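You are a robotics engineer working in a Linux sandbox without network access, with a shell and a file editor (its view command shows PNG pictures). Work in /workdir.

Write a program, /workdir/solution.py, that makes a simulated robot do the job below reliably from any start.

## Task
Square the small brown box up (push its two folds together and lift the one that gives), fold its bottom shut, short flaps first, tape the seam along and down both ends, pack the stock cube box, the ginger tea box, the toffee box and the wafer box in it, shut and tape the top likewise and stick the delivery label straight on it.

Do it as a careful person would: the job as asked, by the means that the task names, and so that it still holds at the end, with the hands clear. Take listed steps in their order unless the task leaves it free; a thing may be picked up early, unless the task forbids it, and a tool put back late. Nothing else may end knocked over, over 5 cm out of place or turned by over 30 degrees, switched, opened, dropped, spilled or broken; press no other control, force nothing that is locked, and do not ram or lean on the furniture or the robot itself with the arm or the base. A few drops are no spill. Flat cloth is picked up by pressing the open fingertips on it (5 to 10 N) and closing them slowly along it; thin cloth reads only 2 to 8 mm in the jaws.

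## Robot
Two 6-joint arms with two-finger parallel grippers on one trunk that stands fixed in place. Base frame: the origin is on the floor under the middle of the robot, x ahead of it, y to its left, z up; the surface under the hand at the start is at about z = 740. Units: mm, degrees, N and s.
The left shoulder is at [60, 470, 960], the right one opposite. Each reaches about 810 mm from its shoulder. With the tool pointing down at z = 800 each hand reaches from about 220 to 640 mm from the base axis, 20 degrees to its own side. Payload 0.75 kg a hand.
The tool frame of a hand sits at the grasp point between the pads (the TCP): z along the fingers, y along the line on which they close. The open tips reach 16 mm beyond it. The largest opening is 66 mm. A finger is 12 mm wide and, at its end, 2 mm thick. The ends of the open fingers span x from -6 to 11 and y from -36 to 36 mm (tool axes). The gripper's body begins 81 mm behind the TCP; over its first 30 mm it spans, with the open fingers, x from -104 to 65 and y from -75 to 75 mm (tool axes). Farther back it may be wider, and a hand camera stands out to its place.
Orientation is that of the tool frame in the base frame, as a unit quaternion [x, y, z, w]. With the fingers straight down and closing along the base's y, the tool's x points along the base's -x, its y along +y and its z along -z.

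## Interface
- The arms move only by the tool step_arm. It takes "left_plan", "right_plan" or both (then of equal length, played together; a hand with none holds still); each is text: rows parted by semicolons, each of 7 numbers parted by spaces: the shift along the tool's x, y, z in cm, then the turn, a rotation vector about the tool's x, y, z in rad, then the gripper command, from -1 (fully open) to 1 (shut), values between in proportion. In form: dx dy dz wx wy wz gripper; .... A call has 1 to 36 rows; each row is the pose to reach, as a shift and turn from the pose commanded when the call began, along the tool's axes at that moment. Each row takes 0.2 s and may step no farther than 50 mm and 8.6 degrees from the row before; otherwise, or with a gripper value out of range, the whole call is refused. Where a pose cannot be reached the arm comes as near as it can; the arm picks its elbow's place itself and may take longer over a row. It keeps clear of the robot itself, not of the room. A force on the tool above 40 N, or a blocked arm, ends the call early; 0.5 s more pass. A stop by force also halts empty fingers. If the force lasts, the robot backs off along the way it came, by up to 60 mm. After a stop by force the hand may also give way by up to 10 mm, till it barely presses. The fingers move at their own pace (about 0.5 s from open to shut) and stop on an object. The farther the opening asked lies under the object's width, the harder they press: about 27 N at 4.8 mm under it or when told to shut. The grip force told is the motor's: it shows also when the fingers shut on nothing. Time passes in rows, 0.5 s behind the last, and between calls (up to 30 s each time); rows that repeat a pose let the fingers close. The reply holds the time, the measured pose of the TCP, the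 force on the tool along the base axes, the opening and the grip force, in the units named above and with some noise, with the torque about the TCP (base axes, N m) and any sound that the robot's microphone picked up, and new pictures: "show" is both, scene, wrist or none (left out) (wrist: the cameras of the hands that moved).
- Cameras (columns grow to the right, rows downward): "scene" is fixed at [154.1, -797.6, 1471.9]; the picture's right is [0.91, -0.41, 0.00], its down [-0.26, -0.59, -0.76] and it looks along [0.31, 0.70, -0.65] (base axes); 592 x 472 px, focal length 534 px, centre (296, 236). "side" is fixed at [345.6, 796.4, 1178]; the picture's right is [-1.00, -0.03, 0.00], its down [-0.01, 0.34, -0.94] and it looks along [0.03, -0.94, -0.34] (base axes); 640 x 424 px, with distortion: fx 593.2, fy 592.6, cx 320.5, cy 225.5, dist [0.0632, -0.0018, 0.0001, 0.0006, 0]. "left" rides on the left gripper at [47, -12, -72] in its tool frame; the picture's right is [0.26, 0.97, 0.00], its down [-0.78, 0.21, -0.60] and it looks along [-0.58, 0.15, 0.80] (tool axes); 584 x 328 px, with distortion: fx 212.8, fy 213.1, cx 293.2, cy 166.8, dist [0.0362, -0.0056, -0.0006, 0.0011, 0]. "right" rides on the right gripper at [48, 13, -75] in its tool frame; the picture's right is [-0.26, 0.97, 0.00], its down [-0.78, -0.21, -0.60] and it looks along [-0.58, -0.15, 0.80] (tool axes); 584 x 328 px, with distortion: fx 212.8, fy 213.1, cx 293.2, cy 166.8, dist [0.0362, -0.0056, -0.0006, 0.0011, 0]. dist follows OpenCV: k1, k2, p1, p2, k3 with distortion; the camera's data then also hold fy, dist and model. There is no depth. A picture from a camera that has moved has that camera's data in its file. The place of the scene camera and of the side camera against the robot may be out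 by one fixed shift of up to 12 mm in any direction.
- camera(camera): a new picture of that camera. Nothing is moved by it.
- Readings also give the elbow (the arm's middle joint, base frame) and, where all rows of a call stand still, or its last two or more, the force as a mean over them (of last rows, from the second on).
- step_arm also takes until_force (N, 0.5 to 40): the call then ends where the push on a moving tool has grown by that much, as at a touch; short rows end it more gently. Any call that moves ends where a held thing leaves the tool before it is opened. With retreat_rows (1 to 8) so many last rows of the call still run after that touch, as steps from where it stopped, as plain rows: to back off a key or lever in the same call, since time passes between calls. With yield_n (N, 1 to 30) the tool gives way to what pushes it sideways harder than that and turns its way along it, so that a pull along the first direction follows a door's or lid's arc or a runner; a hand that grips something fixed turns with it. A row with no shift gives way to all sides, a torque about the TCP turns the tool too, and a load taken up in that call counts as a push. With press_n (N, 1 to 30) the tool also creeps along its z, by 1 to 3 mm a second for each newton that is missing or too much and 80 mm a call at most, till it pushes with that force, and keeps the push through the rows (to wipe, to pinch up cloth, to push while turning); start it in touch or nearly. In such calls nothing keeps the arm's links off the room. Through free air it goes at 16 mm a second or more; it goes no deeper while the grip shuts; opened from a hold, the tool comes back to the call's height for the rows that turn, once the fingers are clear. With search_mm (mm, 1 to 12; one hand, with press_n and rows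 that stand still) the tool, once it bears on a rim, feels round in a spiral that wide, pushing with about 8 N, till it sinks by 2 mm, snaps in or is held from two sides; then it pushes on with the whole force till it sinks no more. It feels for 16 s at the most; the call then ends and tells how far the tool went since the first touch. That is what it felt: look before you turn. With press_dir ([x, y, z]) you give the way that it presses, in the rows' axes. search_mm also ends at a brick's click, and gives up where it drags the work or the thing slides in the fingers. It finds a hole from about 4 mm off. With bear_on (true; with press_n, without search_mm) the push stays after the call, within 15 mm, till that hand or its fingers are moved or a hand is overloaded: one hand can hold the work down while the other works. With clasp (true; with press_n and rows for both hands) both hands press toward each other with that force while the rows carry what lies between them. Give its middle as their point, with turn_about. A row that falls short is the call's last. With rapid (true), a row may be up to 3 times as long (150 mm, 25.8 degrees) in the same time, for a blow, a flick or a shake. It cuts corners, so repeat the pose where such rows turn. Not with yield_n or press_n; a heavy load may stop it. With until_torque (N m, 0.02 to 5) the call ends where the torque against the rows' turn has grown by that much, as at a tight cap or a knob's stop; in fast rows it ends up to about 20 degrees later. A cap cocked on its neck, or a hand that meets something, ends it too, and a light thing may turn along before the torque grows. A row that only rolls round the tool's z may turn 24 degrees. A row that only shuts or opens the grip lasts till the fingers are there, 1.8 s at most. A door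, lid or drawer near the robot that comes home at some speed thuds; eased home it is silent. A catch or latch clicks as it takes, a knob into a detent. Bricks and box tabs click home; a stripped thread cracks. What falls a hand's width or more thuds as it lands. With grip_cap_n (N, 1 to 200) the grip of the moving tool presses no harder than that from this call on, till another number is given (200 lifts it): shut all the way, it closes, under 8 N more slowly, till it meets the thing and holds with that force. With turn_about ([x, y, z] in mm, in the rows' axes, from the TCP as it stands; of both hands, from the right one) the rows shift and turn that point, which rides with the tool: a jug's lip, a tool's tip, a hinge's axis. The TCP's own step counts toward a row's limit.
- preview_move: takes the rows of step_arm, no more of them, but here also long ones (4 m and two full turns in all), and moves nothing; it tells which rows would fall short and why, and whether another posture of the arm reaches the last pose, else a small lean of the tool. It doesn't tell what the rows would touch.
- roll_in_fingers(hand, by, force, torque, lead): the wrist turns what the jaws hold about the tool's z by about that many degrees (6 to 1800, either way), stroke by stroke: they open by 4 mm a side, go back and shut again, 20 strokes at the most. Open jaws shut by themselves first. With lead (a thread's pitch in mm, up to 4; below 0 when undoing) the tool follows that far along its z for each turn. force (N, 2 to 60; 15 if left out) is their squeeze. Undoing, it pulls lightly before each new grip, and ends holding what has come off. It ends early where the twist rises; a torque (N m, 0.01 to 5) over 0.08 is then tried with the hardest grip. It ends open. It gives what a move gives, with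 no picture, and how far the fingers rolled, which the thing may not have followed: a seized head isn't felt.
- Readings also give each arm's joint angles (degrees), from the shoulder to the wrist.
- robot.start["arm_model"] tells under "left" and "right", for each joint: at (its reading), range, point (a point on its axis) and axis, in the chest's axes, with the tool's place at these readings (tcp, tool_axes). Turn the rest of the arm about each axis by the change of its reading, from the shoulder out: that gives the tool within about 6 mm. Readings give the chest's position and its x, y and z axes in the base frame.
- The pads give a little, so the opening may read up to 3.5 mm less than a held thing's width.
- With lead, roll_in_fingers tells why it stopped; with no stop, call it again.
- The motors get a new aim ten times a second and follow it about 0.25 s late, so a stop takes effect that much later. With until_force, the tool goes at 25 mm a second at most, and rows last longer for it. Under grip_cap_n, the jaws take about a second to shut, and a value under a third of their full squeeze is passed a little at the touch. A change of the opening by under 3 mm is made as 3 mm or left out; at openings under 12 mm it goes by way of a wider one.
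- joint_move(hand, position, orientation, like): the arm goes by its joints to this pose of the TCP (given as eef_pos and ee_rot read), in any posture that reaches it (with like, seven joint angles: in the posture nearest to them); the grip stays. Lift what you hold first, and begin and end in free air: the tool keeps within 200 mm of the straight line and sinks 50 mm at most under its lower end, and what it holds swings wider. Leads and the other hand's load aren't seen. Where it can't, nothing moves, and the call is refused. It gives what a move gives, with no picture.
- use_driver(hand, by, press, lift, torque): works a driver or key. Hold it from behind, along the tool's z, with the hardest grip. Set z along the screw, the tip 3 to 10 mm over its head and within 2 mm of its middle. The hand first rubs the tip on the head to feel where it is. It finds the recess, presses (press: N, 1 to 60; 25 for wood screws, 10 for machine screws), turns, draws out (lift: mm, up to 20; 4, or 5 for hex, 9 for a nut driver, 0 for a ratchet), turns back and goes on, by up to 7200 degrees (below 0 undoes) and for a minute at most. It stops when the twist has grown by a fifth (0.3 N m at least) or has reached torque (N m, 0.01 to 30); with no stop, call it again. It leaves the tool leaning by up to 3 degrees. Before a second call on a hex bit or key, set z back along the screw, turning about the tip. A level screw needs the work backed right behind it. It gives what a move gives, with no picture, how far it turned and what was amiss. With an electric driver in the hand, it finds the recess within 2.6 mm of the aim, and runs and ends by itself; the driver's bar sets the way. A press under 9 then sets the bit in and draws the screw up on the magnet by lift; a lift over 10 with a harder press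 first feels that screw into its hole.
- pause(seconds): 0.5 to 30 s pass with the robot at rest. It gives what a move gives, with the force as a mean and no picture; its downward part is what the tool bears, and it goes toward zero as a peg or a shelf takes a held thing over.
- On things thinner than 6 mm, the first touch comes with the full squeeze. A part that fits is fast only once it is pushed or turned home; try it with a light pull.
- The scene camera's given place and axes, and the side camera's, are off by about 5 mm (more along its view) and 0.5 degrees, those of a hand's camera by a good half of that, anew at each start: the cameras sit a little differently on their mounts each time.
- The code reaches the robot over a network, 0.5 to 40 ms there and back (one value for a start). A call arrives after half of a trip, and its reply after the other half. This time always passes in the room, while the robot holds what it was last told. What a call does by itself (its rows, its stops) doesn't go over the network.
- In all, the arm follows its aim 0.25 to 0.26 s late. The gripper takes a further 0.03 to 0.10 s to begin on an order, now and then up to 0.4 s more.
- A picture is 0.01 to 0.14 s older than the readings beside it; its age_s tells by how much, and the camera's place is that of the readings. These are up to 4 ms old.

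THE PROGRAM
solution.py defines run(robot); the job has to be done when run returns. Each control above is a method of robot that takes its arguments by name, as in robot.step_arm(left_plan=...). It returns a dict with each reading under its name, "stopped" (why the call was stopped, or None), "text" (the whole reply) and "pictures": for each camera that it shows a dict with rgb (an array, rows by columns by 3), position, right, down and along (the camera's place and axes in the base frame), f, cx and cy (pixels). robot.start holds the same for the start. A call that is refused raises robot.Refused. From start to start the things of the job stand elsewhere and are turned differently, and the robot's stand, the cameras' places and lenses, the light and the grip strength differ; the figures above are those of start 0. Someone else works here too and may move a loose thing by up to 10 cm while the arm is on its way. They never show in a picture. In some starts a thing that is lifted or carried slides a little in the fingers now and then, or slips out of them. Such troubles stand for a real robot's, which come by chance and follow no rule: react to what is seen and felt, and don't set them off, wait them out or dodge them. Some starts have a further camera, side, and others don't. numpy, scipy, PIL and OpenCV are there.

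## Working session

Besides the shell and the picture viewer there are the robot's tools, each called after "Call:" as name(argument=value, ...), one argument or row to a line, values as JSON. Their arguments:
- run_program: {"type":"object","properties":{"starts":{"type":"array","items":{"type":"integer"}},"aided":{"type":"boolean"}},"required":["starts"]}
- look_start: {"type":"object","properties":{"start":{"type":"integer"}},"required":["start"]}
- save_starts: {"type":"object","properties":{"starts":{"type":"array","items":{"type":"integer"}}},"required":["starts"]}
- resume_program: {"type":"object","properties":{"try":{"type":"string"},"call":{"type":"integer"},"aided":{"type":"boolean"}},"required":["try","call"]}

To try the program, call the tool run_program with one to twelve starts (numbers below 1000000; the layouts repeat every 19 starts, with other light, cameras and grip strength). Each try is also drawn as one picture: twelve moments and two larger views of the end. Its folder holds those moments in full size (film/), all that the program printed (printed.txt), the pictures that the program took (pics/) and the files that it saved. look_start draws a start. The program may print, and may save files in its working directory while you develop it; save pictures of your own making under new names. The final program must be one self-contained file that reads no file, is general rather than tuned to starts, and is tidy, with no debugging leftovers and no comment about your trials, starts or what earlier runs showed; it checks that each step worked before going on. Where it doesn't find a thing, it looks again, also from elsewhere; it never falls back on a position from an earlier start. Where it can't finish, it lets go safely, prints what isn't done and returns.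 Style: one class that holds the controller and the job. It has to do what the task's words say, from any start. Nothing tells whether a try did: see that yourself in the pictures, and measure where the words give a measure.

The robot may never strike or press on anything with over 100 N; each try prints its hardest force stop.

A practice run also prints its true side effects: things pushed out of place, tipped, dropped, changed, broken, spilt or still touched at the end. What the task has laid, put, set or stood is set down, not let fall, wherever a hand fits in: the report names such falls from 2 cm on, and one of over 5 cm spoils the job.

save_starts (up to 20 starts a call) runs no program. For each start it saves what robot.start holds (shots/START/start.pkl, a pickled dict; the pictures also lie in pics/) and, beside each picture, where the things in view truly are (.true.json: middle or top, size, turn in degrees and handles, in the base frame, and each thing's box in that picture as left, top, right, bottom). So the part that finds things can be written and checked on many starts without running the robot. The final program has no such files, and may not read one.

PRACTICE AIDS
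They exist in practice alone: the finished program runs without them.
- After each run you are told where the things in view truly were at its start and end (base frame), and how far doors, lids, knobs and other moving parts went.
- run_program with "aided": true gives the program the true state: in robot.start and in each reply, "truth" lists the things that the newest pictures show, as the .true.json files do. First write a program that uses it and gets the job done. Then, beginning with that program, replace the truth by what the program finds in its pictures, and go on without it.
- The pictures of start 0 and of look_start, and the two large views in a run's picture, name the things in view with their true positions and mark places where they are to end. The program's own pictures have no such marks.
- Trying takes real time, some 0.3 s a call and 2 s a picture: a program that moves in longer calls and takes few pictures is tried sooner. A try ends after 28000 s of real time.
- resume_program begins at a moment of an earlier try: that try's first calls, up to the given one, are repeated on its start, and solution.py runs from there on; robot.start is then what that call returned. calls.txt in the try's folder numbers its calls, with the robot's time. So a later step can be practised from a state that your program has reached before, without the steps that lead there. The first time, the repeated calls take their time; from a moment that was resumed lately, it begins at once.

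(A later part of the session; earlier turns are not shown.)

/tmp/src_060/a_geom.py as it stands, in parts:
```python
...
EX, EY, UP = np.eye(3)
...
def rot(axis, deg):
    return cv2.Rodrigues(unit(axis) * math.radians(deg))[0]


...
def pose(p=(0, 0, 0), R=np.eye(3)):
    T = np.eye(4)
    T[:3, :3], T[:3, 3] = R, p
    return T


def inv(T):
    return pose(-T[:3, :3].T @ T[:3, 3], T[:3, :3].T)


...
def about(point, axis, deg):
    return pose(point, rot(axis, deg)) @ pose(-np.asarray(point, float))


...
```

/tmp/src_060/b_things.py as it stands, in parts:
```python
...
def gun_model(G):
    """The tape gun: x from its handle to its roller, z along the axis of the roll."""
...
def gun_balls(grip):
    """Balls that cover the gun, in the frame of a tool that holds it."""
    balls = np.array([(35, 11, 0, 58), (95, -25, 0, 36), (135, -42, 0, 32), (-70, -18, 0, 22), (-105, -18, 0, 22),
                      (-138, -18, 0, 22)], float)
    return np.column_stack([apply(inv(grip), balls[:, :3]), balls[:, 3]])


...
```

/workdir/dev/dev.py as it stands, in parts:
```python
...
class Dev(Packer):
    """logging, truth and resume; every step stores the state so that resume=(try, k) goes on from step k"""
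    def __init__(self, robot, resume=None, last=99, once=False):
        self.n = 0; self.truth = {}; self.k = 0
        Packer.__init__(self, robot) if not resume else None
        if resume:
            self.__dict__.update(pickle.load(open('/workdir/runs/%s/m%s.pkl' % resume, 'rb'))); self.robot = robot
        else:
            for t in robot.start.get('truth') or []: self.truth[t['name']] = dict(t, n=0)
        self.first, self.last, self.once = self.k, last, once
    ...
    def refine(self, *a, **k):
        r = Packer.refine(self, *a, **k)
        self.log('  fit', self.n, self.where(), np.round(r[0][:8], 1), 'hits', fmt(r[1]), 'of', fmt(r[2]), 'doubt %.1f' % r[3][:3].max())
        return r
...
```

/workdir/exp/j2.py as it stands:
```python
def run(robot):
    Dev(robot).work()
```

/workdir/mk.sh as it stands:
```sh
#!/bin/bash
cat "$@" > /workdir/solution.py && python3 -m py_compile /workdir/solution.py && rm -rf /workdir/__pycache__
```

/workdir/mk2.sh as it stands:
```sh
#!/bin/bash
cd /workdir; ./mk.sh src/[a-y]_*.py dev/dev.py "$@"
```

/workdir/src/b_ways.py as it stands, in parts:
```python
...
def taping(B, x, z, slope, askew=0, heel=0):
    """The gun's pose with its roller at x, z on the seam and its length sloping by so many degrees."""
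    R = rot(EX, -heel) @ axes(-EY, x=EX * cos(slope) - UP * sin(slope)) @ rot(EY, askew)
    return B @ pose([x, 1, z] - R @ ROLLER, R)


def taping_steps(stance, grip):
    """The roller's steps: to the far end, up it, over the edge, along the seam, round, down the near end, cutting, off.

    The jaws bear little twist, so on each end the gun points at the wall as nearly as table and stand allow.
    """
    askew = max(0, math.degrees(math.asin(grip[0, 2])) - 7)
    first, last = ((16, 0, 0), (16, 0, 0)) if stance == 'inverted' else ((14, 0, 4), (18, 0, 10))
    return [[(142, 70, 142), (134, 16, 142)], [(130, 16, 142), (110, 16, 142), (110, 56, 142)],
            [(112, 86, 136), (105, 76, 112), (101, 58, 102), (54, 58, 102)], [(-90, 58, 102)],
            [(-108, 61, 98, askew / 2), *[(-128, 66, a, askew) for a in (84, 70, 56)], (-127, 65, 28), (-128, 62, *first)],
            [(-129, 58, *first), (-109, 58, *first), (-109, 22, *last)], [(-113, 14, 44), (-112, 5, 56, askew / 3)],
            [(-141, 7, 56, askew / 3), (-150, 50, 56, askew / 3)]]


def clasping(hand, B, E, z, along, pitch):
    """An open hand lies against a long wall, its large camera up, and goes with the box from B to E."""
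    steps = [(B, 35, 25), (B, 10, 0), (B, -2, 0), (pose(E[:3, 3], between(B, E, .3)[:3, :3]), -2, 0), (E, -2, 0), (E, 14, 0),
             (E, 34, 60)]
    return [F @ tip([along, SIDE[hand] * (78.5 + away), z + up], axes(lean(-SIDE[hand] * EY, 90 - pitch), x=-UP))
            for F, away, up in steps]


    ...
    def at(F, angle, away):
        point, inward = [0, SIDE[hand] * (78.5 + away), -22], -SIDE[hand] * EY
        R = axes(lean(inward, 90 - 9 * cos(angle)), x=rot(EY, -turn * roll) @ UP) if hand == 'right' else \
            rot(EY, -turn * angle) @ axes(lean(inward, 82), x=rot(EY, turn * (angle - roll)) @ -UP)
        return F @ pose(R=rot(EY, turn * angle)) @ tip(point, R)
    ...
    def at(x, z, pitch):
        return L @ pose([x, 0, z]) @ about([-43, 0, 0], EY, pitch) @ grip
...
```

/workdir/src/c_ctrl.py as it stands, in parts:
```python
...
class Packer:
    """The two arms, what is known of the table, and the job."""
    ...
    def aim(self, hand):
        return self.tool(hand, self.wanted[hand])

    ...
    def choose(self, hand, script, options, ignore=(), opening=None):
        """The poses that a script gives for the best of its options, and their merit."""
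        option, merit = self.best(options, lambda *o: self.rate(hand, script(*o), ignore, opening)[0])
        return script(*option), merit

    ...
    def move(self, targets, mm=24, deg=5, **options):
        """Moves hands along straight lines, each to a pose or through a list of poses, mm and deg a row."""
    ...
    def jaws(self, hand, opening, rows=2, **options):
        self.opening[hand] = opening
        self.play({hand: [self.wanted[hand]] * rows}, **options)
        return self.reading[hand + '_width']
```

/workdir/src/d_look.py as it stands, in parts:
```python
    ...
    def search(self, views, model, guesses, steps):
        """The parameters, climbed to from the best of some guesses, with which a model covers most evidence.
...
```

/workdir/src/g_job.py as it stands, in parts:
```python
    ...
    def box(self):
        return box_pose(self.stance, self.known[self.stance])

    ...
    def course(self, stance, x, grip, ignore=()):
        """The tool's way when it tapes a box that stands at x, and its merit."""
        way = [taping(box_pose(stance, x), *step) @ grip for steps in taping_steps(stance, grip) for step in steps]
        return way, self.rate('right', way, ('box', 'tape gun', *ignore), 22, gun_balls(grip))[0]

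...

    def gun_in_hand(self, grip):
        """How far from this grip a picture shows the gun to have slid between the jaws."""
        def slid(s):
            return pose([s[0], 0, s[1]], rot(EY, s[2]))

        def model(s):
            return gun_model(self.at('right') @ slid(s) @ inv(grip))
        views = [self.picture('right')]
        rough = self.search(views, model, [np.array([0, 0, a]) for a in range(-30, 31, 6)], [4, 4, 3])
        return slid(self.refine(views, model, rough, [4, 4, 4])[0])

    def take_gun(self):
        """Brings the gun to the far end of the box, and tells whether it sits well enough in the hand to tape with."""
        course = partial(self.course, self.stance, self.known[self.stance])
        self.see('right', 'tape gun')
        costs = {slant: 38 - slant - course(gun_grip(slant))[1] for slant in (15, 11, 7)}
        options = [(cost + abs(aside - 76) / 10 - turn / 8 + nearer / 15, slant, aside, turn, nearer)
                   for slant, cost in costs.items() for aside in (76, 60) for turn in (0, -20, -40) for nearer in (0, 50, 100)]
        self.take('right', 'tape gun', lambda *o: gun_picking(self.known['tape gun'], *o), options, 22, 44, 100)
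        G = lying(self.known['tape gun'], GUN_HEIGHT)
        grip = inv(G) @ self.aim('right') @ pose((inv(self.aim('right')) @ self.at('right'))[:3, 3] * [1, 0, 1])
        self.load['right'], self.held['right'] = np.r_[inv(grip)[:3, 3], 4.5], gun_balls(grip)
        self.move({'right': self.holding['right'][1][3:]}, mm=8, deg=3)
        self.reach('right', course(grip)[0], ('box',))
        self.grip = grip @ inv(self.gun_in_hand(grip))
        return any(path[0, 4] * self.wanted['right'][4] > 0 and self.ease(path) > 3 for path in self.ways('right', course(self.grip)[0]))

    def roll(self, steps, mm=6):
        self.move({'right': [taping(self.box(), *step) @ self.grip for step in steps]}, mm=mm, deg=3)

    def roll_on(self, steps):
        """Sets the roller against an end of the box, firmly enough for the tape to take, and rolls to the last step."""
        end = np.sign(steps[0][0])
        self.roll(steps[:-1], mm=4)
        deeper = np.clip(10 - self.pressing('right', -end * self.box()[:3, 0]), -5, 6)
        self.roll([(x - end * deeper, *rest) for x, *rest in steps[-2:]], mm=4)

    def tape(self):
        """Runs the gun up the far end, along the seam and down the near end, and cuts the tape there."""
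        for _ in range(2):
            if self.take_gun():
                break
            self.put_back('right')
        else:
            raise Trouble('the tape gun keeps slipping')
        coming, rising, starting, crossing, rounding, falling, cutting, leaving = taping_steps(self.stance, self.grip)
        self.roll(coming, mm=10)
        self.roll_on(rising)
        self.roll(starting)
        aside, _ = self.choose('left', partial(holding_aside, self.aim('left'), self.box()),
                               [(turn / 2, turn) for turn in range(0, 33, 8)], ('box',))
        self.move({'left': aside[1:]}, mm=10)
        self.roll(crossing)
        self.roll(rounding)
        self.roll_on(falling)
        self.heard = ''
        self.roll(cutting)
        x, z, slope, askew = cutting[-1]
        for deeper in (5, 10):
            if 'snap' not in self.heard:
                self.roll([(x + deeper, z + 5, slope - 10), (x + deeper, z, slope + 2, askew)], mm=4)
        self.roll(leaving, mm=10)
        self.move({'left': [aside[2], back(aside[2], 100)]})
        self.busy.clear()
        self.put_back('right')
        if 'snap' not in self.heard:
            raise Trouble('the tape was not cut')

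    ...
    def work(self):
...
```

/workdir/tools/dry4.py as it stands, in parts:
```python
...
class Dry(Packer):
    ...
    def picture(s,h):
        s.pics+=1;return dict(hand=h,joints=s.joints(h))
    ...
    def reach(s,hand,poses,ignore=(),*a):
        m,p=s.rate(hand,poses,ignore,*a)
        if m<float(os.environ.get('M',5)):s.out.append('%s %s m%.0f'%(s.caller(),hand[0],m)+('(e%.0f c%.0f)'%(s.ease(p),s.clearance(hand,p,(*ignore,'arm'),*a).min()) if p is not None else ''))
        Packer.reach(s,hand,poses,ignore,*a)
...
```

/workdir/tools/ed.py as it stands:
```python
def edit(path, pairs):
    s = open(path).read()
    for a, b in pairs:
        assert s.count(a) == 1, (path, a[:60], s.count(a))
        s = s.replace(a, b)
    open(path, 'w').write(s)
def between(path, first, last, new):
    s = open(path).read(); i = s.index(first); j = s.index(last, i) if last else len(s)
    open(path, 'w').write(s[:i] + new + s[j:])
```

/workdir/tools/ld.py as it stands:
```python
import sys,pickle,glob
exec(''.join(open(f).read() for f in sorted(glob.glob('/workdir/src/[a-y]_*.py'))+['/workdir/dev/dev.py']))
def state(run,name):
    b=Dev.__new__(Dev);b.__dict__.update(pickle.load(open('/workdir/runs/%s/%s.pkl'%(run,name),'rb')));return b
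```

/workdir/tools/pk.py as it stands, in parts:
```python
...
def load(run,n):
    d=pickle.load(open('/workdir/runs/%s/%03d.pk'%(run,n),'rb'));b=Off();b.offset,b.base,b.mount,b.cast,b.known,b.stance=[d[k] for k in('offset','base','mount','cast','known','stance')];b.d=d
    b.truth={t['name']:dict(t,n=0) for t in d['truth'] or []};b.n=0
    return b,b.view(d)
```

```bash
cd /workdir; for r in runs/04[6-9]* runs/05[0-9]* runs/06*; do [ -f $r/log.txt ] || continue; g=$(grep -oE "w2[12]\.[0-9] g[0-9]+" $r/log.txt | head -1); n=$(grep -c snap $r/log.txt); [ $n -gt 0 ] || continue; echo "== $r $g"; grep -B1 "heard.*snap" $r/log.txt | grep -v "^--" | sed -E 's/ t=[0-9]+//; s/R \[[-0-9 ]+\] //; s/ box \[.*//; s/[a-z_]+\///g' | paste - - | cut -c1-170; done
```

```text
== runs/046_start1 
134 move:1444 | e[-0 2 9] F[-1 2 8] w26.5 | | red t [188 -99 1023] y-11 t83 phi 18 roller [-72 5 66]	> 134 heard: snap, rip, rip
137 travel:866 | e[1 1 -5] F[-2 -3 -7] w21.8 | | red t [153 -79 1121] y160 t72	> 137 heard: snap
== runs/046_start4 
140 move:1472 | e[-0 1 -8] F[-0 -1 -4] w21.8 | | red t [207 -121 1052] y-35 t83	> 140 heard: snap
== runs/047_start4 
157 <module>/move:1466 | e[-3 -0 -6] F[-4 1 -7] w22.2 | | phi 52 roller [-136 -6 -8]	> 157 heard: snap
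== runs/048_start1 
130 move:1467 | e[2 -1 4] F[8 2 1] w21.8 | ftf 0 | phi 111 roller [23 5 66]	> 130 heard: rip, snap, rip
132 move:1467 | e[1 -0 4] F[5 0 0] w21.8 | | phi 110 roller [-86 1 66]	> 132 heard: snap, rip, rip
141 move:1467 | e[-4 1 -3] F[-3 1 -7] w21.8 | | phi 55 roller [-131 -1 -2]	> 141 heard: snap
== runs/049_start1 
155 move:1467 | e[-4 1 -4] F[-3 3 -7] w22.4 | | phi 48 t88 roller [-129 -6 -6] fk [-115 1 5]	> 155 heard: snap
== runs/050_start1 
169 move:1467 | e[-1 0 5] F[2 2 2] w21.8 | | phi 65 t87 roller [-110 -6 65] fk [-103 4 68]	> 169 heard: snap, rip
173 move:1467 | e[-7 2 -0] F[-6 2 -4] w22.4 | btf 2 | phi 63 t87 roller [-138 -9 -3] fk [-125 4 2]	> 173 heard: snap
== runs/051_start1 
153 move:1467 | e[2 0 -4] F[0 -4 -4] w22.1 | | phi 43 t87 roller [-161 -8 28] fk [-152 -1 38]	> 153 heard: snap
154 move:1467 | e[-8 4 17] F[-9 1 13] w22.9 | | phi 46 t90 roller [-129 -8 21] fk [-110 13 36]	> 154 heard: rip, snap
== runs/052_start10 
135 move:1476 | e[-6 1 -2] F[-6 1 -4] w22.0 | | phi 60 t91 roller [-135 -1 -3] fk [-127 3 0]	> 135 heard: snap
== runs/052_start4 
136 move:1476 | e[-5 1 -1] F[-4 2 -5] w22.2 | | phi 60 t91 roller [-141 -1 -2] fk [-124 2 1]	> 136 heard: snap
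== runs/052_start5 
132 move:1476 | e[1 1 4] F[4 1 3] w21.8 | | phi 105 t89 roller [-98 -3 66] fk [-92 4 64]	> 132 heard: snap, rip
139 travel:872 | e[-1 -1 -1] F[-2 -0 -7] w21.8 | | red t [206 -111 1187] y147 t75	> 139 heard: rip, snap
== runs/053_start1 
136 move:1478 | e[-4 1 -1] F[-5 1 -5] w22.1 | | phi 59 t91 roller [-131 5 -3] fk [-125 2 1]	> 136 heard: snap
== runs/053_start5 
138 move:1478 | e[-5 2 -1] F[-5 1 -6] w21.8 | | phi 60 t90 roller [-134 -5 -0] fk [-125 3 1]	> 138 heard: snap
== runs/054_start0 
156 move:1478 | e[1 0 7] F[7 2 3] w22.3 | | phi 106 t93 roller [43 16 66] fk [52 4 66] g27	> 156 heard: rip, snap, rip
177 travel:876 | e[2 -1 -6] F[-2 -2 -7] w21.9 | | red t [327 -118 1139] y111 t67	> 177 heard: snap
438 move:1478 | e[5 -4 -9] F[3 -1 -7] w22.3 | | phi 84 t91 roller [128 6 9] fk [120 -5 12] g27	> 438 heard: snap, rip
453 move:1478 | e[-3 1 -4] F[-4 1 -0] w23.2 | | phi 38 t91 roller [-126 2 -12] fk [-110 2 8] g28	> 453 heard: snap, rip
454 move:1478 | e[-5 3 1] F[-8 1 -3] w22.6 | | phi 63 t93 roller [-139 -6 -9] fk [-124 5 4] g27	> 454 heard: snap
== runs/054_start5 
142 move:1478 | e[-4 2 -0] F[-5 1 -3] w21.8 | | phi 61 t95 roller [-136 -5 -1] fk [-126 4 2] g33	> 142 heard: snap
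378 move:1478 | e[4 -4 -8] F[4 -1 -7] w22.2 | | phi 84 t92 roller [124 -4 12] fk [119 -4 13] g33	> 378 heard: snap, rip
388 move:1478 | e[-6 1 -1] F[-6 0 -5] w22.2 | | phi 61 t93 roller [-136 -5 -3] fk [-125 3 2] g34	> 388 heard: snap
== runs/055_start1 w21.8 g27
133 move:851 | e[0 -1 -7] F[-6 -1 -4] w21.8 | | red t [555 -153 999] y44 t92	> 133 heard: snap
137 move:851 | e[-0 1 -10] F[6 2 -5] w21.8 | | red t [554 -159 995] y24 t92	> 137 heard: snap
141 move:851 | e[-0 -0 -6] F[-6 -2 -4] w21.8 | | red t [583 -160 986] y154 t93	> 141 heard: snap
151 move:851 | e[1 -1 3] F[8 1 0] w21.8 | | red t [537 -153 1059] y156 t94	> 151 heard: snap, rip
== runs/056_start1 
141 move:851 | e[0 0 -4] F[1 0 -3] w21.8 | | red t [560 -157 998] y35 t92	> 141 heard: snap
145 move:851 | e[0 -1 -5] F[1 -1 -2] w21.8 | | red t [560 -157 996] y42 t93	> 145 heard: snap
149 move:851 | e[-0 -2 -5] F[0 -1 -3] w21.8 | | red t [560 -157 996] y48 t93	> 149 heard: snap
153 move:851 | e[1 -0 -4] F[1 0 -2] w21.8 | | red t [561 -156 995] y47 t93	> 153 heard: snap
157 move:851 | e[-0 -0 -4] F[-2 -1 -4] w21.8 | | red t [561 -152 994] y56 t94	> 157 heard: snap
161 move:851 | e[-1 0 -4] F[0 0 -2] w21.8 | | red t [560 -151 993] y56 t94	> 161 heard: snap
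165 move:851 | e[0 0 -5] F[-7 -2 -4] w21.8 | | red t [588 -160 980] y153 t93	> 165 heard: snap
173 move:851 | e[-1 -1 -6] F[1 -0 -3] w21.6 | | red t [587 -160 979] y152 t94	> 173 heard: snap
== runs/057_start1 
145 move:851 | e[-1 -1 -5] F[-8 -3 -5] w21.8 | | red t [604 -121 976] y163 t92	> 145 heard: snap
== runs/058_start1 w21.8 g27
191 travel:876 | e[0 -1 -2] F[1 0 -2] w21.8 | | red t [501 -421 1079] y114 t38	> 191 heard: snap
== runs/059_start1 w22.1 g27
142 move:1522 | e[-3 1 -3] F[-3 5 -4] w22.1 | | phi 58 t90 roller [-129 -5 -2] fk [-121 -1 0]	> 142 heard: snap
403 move:1522 | e[-3 1 -2] F[-3 5 -6] w22.1 | | phi 59 t93 roller [-132 -3 -2] fk [-121 -0 1]	> 403 heard: snap
== runs/060_start27 w22.1 g31
169 travel:906 | e[3 3 -5] F[-2 -1 -8] w21.8 | | red t [436 -444 1370] y58 t92	> 169 heard: snap
215 travel:906 | e[5 2 -7] F[0 2 -7] w21.8 | | red t [449 -223 1401] y107 t102	> 215 heard: snap
265 move:1563 | e[-3 1 -2] F[-3 6 -6] w22.1 | | phi 60 t91 roller [-129 -12 -1] fk [-122 -0 1]	> 265 heard: snap
== runs/060_start30 w21.8 g33
155 move:1563 | e[-4 2 -4] F[-4 5 -4] w22.1 | | phi 60 t88 roller [-140 -13 -2] fk [-122 1 -1]	> 155 heard: snap
208 move:1563 | e[-4 2 -2] F[-4 5 -3] w22.1 | | phi 61 t87 roller [-140 -20 -2] fk [-122 2 1]	> 208 heard: snap
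== runs/062_start7 w22.1 g22
136 move:1634 | e[1 -0 7] F[5 2 3] w22.4 | | phi 106 t94 roller [-103 6 67] fk [-92 4 67]	> 136 heard: snap, rip
146 travel:950 | e[0 1 -4] F[-1 0 -3] w21.8 | | red t [444 -295 1129] y78 t98	> 146 heard: snap
```

```bash
cd /workdir && ./lt 059_start1 132 143 'travel|fit' | cut -c1-170; ./lt 060_start30 147 156 'travel|fit' | cut -c1-170; grep -hE "roll/move" runs/059_start1/log.txt runs/060_start30/log.txt runs/060_start27/log.txt runs/062_start7/log.txt | grep -E "phi 10[0-9]" | grep -oE "^[0-9]+|e\[[-0-9 ]+\]|roller \[[-0-9 ]+\]" | paste - - - | tr '\n' ';'
```

```text
132 tape/roll:1522 F[4 -2 -7] w22.1 phi 138 t90 [123 -6 41] fk [121 -4 40] box [-2 4 0] < rip, rip
133 tape/roll:1522 F[0 0 -7] w22.1 phi 134 t90 [114 -2 77] fk [112 0 77] box [-2 4 0]
134 tape/roll:1522 F[6 0 -4] w22.1 phi 111 t89 [103 -2 72] fk [104 -2 70] box [-2 4 0]
135 tape/roll:1522 F[5 1 1] w21.8 phi 103 t91 [48 2 66] fk [53 2 63] box [-2 4 0] < rip, rip
136 seal/tape:1533 L [406 -84 934] F[2 -2 14]
137 tape/roll:1522 F[3 1 1] w21.8 phi 103 t91 [-98 2 66] fk [-94 5 65] box [-2 4 0] < rip, rip, rip, rip
138 tape/roll:1522 F[0 -3 -4] w21.8 phi 52 t90 [-136 -1 55] fk [-129 -1 57] box [-2 4 0]
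139 tape/roll:1522 F[2 -3 -2] w21.8 phi 18 t89 [-135 -3 49] fk [-129 0 54] box [-2 4 0]
140 tape/roll:1522 F[-6 6 -6] w21.8 small [374 -51 866] y157 t90 phi 18 t90 [-125 -2 43] fk [-118 1 49] box [2 3 0] < rip
141 tape/roll:1522 F[-4 2 -2] w21.8 phi 18 t90 [-124 -1 10] fk [-119 2 15] box [2 3 0] < rip, rip
142 tape/roll:1522 F[-3 5 -4] w22.1 phi 58 t90 [-129 -5 -2] fk [-121 -1 0] box [2 3 0] < snap
143 tape/roll:1522 F[-1 1 -8] w22.1 phi 58 t89 [-172 -6 34] fk [-162 -1 37] box [2 3 0]
147 tape/roll:1563 F[6 1 -5] w21.8 phi 113 t90 [95 3 77] fk [104 0 69] box [-14 -3 0]
148 tape/roll:1563 F[5 1 -1] w21.8 phi 103 t90 [41 3 65] fk [52 3 59] box [-14 -3 0] < rip
149 seal/tape:1579 L [405 -80 935] F[2 -3 15] < rip
150 tape/roll:1563 F[5 1 0] w21.8 phi 104 t91 [-103 -2 66] fk [-93 2 60] box [-14 -3 0] < rip, rip, rip, rip
151 tape/roll:1563 F[1 -5 -3] w21.8 phi 53 t90 [-141 -6 56] fk [-129 -2 57] box [-14 -3 0] < rip
152 tape/roll:1563 F[1 -3 -3] w21.8 phi 19 t90 [-140 -4 50] fk [-131 0 55] box [-14 -3 0]
153 tape/roll:1563 F[-6 5 -7] w22.1 small [356 -61 866] y164 t90 phi 21 t90 [-133 -10 38] fk [-119 1 47] box [-2 -14 0] < rip
154 tape/roll:1563 F[-5 2 -1] w21.8 phi 21 t90 [-132 -8 5] fk [-119 3 14] box [-2 -14 0]
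155 tape/roll:1563 F[-4 5 -4] w22.1 phi 60 t88 [-140 -13 -2] fk [-122 1 -1] box [-2 -14 0] < snap
156 tape/roll:1563 F[0 0 -7] w22.1 phi 60 t88 [-169 -15 40] fk [-152 -1 41] box [-2 -14 0]
135	e[1 -1 4]	roller [48 2 66];137	e[1 1 5]	roller [-98 2 66];396	e[1 0 3]	roller [47 6 66];398	e[1 -0 4]	roller [-96 4 65];148	e[1 2 0]	roller [41 3 65];150	e[0 1 1]	roller [-103 -2 66];201	e[-0 0 2]	roller [40 1 65];203	e[1 0 4]	roller [-106 -3 66];163	e[-0 1 4]	roller [51 -9 66];165	e[1 1 3]	roller [-95 -7 66];205	e[0 -0 3]	roller [52 -8 66];207	e[1 0 3]	roller [-92 -7 65];258	e[-1 0 3]	roller [52 -10 66];260	e[0 1 3]	roller [-91 -8 66];134	e[1 0 9]	roller [42 4 67];136	e[1 -0 7]	roller [-103 6 67];
```

```bash
cd /workdir && cat > /tmp/e.py <<'EOF'
exec(open('tools/ed.py').read())
between('src/g_job.py', '    def gun_in_hand(', '    def take_gun(', '''    def see_gun(self):
        """Finds how the gun has slid between the jaws."""
        def grip(s):
            return self.grip @ inv(pose([s[0], 0, s[1]], rot(EY, s[2])))

        def model(s):
            return gun_model(self.at('right') @ inv(grip(s)))
        views = [self.picture('right')]
        rough = self.search(views, model, [np.array([0, 0, a]) for a in range(-30, 31, 6)], [4, 4, 3])
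        self.grip = grip(self.refine(views, model, rough, [4, 4, 4])[0])

''')
edit('src/g_job.py', [
('''        grip = inv(G) @ self.aim('right') @ pose((inv(self.aim('right')) @ self.at('right'))[:3, 3] * [1, 0, 1])
        self.load['right'], self.held['right'] = np.r_[inv(grip)[:3, 3], 4.5], gun_balls(grip)
''', '''        self.grip = inv(G) @ self.aim('right') @ pose((inv(self.aim('right')) @ self.at('right'))[:3, 3] * [1, 0, 1])
        self.load['right'], self.held['right'] = np.r_[inv(self.grip)[:3, 3], 4.5], gun_balls(self.grip)
'''),
('''        self.reach('right', course(grip)[0], ('box',))
        self.grip = grip @ inv(self.gun_in_hand(grip))
''', '''        self.reach('right', course(self.grip)[0], ('box',))
        self.see_gun()
'''),
('''    def roll(self, steps, mm=6):
        self.move({'right': [taping(self.box(), *step) @ self.grip for step in steps]}, mm=mm, deg=3)
''', '''    def roll(self, steps, mm=6, pried=0):
        grip = about(self.grip[:3, 3], UP, pried) @ self.grip
        self.move({'right': [taping(self.box(), *step) @ grip for step in steps]}, mm=mm, deg=3)
'''),
('''    def tape(self):
''', '''    def cut(self, steps, width):
        """Tips the blade into the tape. A gun that pries the jaws open beyond this width has tipped that far by itself."""
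        self.heard = ''
        for deeper in (0, 4, 8):
            if 'snap' not in self.heard:
                pried = np.clip(4.7 * (self.reading['right_width'] - width), 0, 18)
                self.roll([(x + deeper, *rest) for x, *rest in steps], pried=pried)

    def tape(self):
'''),
])
between('src/g_job.py', "        coming, rising, starting,", "        aside, _ = self.choose('left', partial(holding_aside", '''        steps, width = taping_steps(self.stance, self.grip), self.reading['right_width']
        self.roll(steps['come'], mm=10)
        self.roll_on(steps['up'])
        self.roll(steps['over'])
        self.see_gun()
        steps = taping_steps(self.stance, self.grip)
        self.roll(steps['start'])
''')
between('src/g_job.py', "        self.roll(crossing)", "        self.move({'left': [aside[2]", '''        self.roll(steps['along'])
        self.roll(steps['round'])
        self.see_gun()
        self.roll_on(steps['down'])
        self.cut(steps['cut'], width)
        self.roll(steps['off'], mm=10)
''')
edit('src/g_job.py', [("for steps in taping_steps(stance, grip) for", "for steps in taping_steps(stance, grip).values() for")])
between('src/b_ways.py', "    return [[(142, 70, 142)", "\n\ndef clasping", '''    return dict(come=[(142, 70, 142), (134, 16, 142)], up=[(130, 16, 142), (110, 16, 142), (110, 56, 142)],
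                over=[(112, 86, 136), (105, 80, 112)], start=[(103, 77, 108), (101, 58, 102), (54, 58, 102)], along=[(-90, 58, 102)],
                round=[(-108, 61, 98, askew / 2), *[(-128, 66, a, askew) for a in (84, 70, 56)], (-127, 65, 28), (-128, 62, *first)],
                down=[(-129, 58, *first), (-109, 58, *first), (-109, 22, *last)], cut=[(-113, 14, 44), (-112, 5, 56, askew / 3)],
                off=[(-141, 7, 56, askew / 3), (-150, 50, 56, askew / 3)])
''')
edit('dev/dev.py', [('''    def roll(self, steps, mm=6):
        for part in ([steps[:2], steps[2:]] if len(steps) == 4 else [steps]): Packer.roll(self, part, mm)
''', ''), ("        if resume:\n", "        if resume:\n            self.adrift = set()\n")])
EOF
python3 /tmp/e.py; grep -n "gun_in_hand" tools/*.py src/*.py; sed -i 's/def gun_in_hand(self, grip): *return np.eye(4)/def see_gun(self): pass/' tools/dry4.py; grep -n "gun_in_hand\|see_gun" tools/dry4.py; python3 tools/dry4.py 7 1 2>&1 | tail -8 | cut -c1-200; cat > exp/e42.py <<'EOF'
def run(robot):
    Dev(robot, resume=('060_start7', 3)).work()
EOF
./mk2.sh exp/e42.py
```

```text
tools/dry4.py:49:    def gun_in_hand(s,g):s.pics+=1;return pose(R=rot(EY,float(os.environ.get('S',0))))
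49:    def gun_in_hand(s,g):s.pics+=1;return pose(R=rot(EY,float(os.environ.get('S',0))))

Traceback (most recent call last):
  File "/workdir/tools/dry4.py", line 87, in <module>
    for r in P.imap(one,[int(a) for a in sys.argv[1:]] or range(19)):print(r,flush=True)
             ~~~~~~^^^^^^^^^^^^^^^^^^^^^^^^^^^^^^^^^^^^^^^^^^^^^^^^^
KeyError: 'focus'
```

```bash
cd /workdir && sed -i '49s/.*/    def see_gun(s):s.pics+=1/' tools/dry4.py && python3 tools/dry4.py 2>&1 | tail -19 | cut -c1-200 | tr '\n' ';'; ./mk2.sh exp/j2.py; nproc
```

```text
0 t1100 n356 p73 cpu22 | drag 130 [-28 28]->[466 -245 -54]; tof->[463 40];1 t1016 n320 p68 cpu17 | ;2 t1086 n343 p71 cpu18 | drag -130 [-49 49]->[345 -231 -95]; sto->[265 80]; r waf[24, 28, -1];3 t1052 n333 p70 cpu19 | fill [355 -220 0]; l sto[12, -9, -1];4 t1054 n336 p70 cpu21 | bench [355 -135 -30]; fill [370 -205 0];5 t1029 n319 p68 cpu17 | fill [355 -220 0];6 t1131 n364 p74 cpu19 | bench [365 -135 -26]; drag 130 [100 0]->[374 -252 -92]; sto->[490 200]; tof->[265 40]; slide-turn_over;7 t1036 n322 p68 cpu15 | ;8 t1112 n360 p74 cpu18 | bench [365 -135 -26]; l tof[0, 9, 1]; tof->[400 120]; sto->[265 40]; turn_over:1477 l m4(e4 c3); slide-peel;9 t1081 n336 p70 cpu16 | sto->[288 80];10 t1048 n319 p68 cpu17 | fill [370 -220 0];11 t1078 n341 p71 cpu33 | fill [400 -190 6]; drag -130 [-40 0]->[359 -170 -97]; gin->[490 320]; r tap[11, 76, 0, 0];12 t1044 n324 p68 cpu15 | fill [370 -220 0]; sto->[265 40];13 t1065 n339 p71 cpu20 | drag -130 [-71 71]->[373 -242 -84]; tof->[400 40]; sto->[400 160];14 t1069 n336 p70 cpu25 | fill [355 -205 0]; l tof[24, 9, -1];15 t1083 n353 p73 cpu19 | bench [365 -135 -26]; fill [370 -220 0]; drag -130 [40 0]->[306 -267 -86]; sto->[265 40]; tof->[490 120];16 t1111 n351 p72 cpu36 | bench [395 -135 -26]; fill [400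 -235 6]; waf->[383 200]; turn_over:1477 l m5(e3 c10); r sto[36, 28, 1];17 t1073 n348 p73 cpu21 | drag -130 [-71 71]->[401 -155 -99]; tof->[400 120]; sto->[490 280];18 t1019 n320 p68 cpu15 | sto->[283 40];2
```

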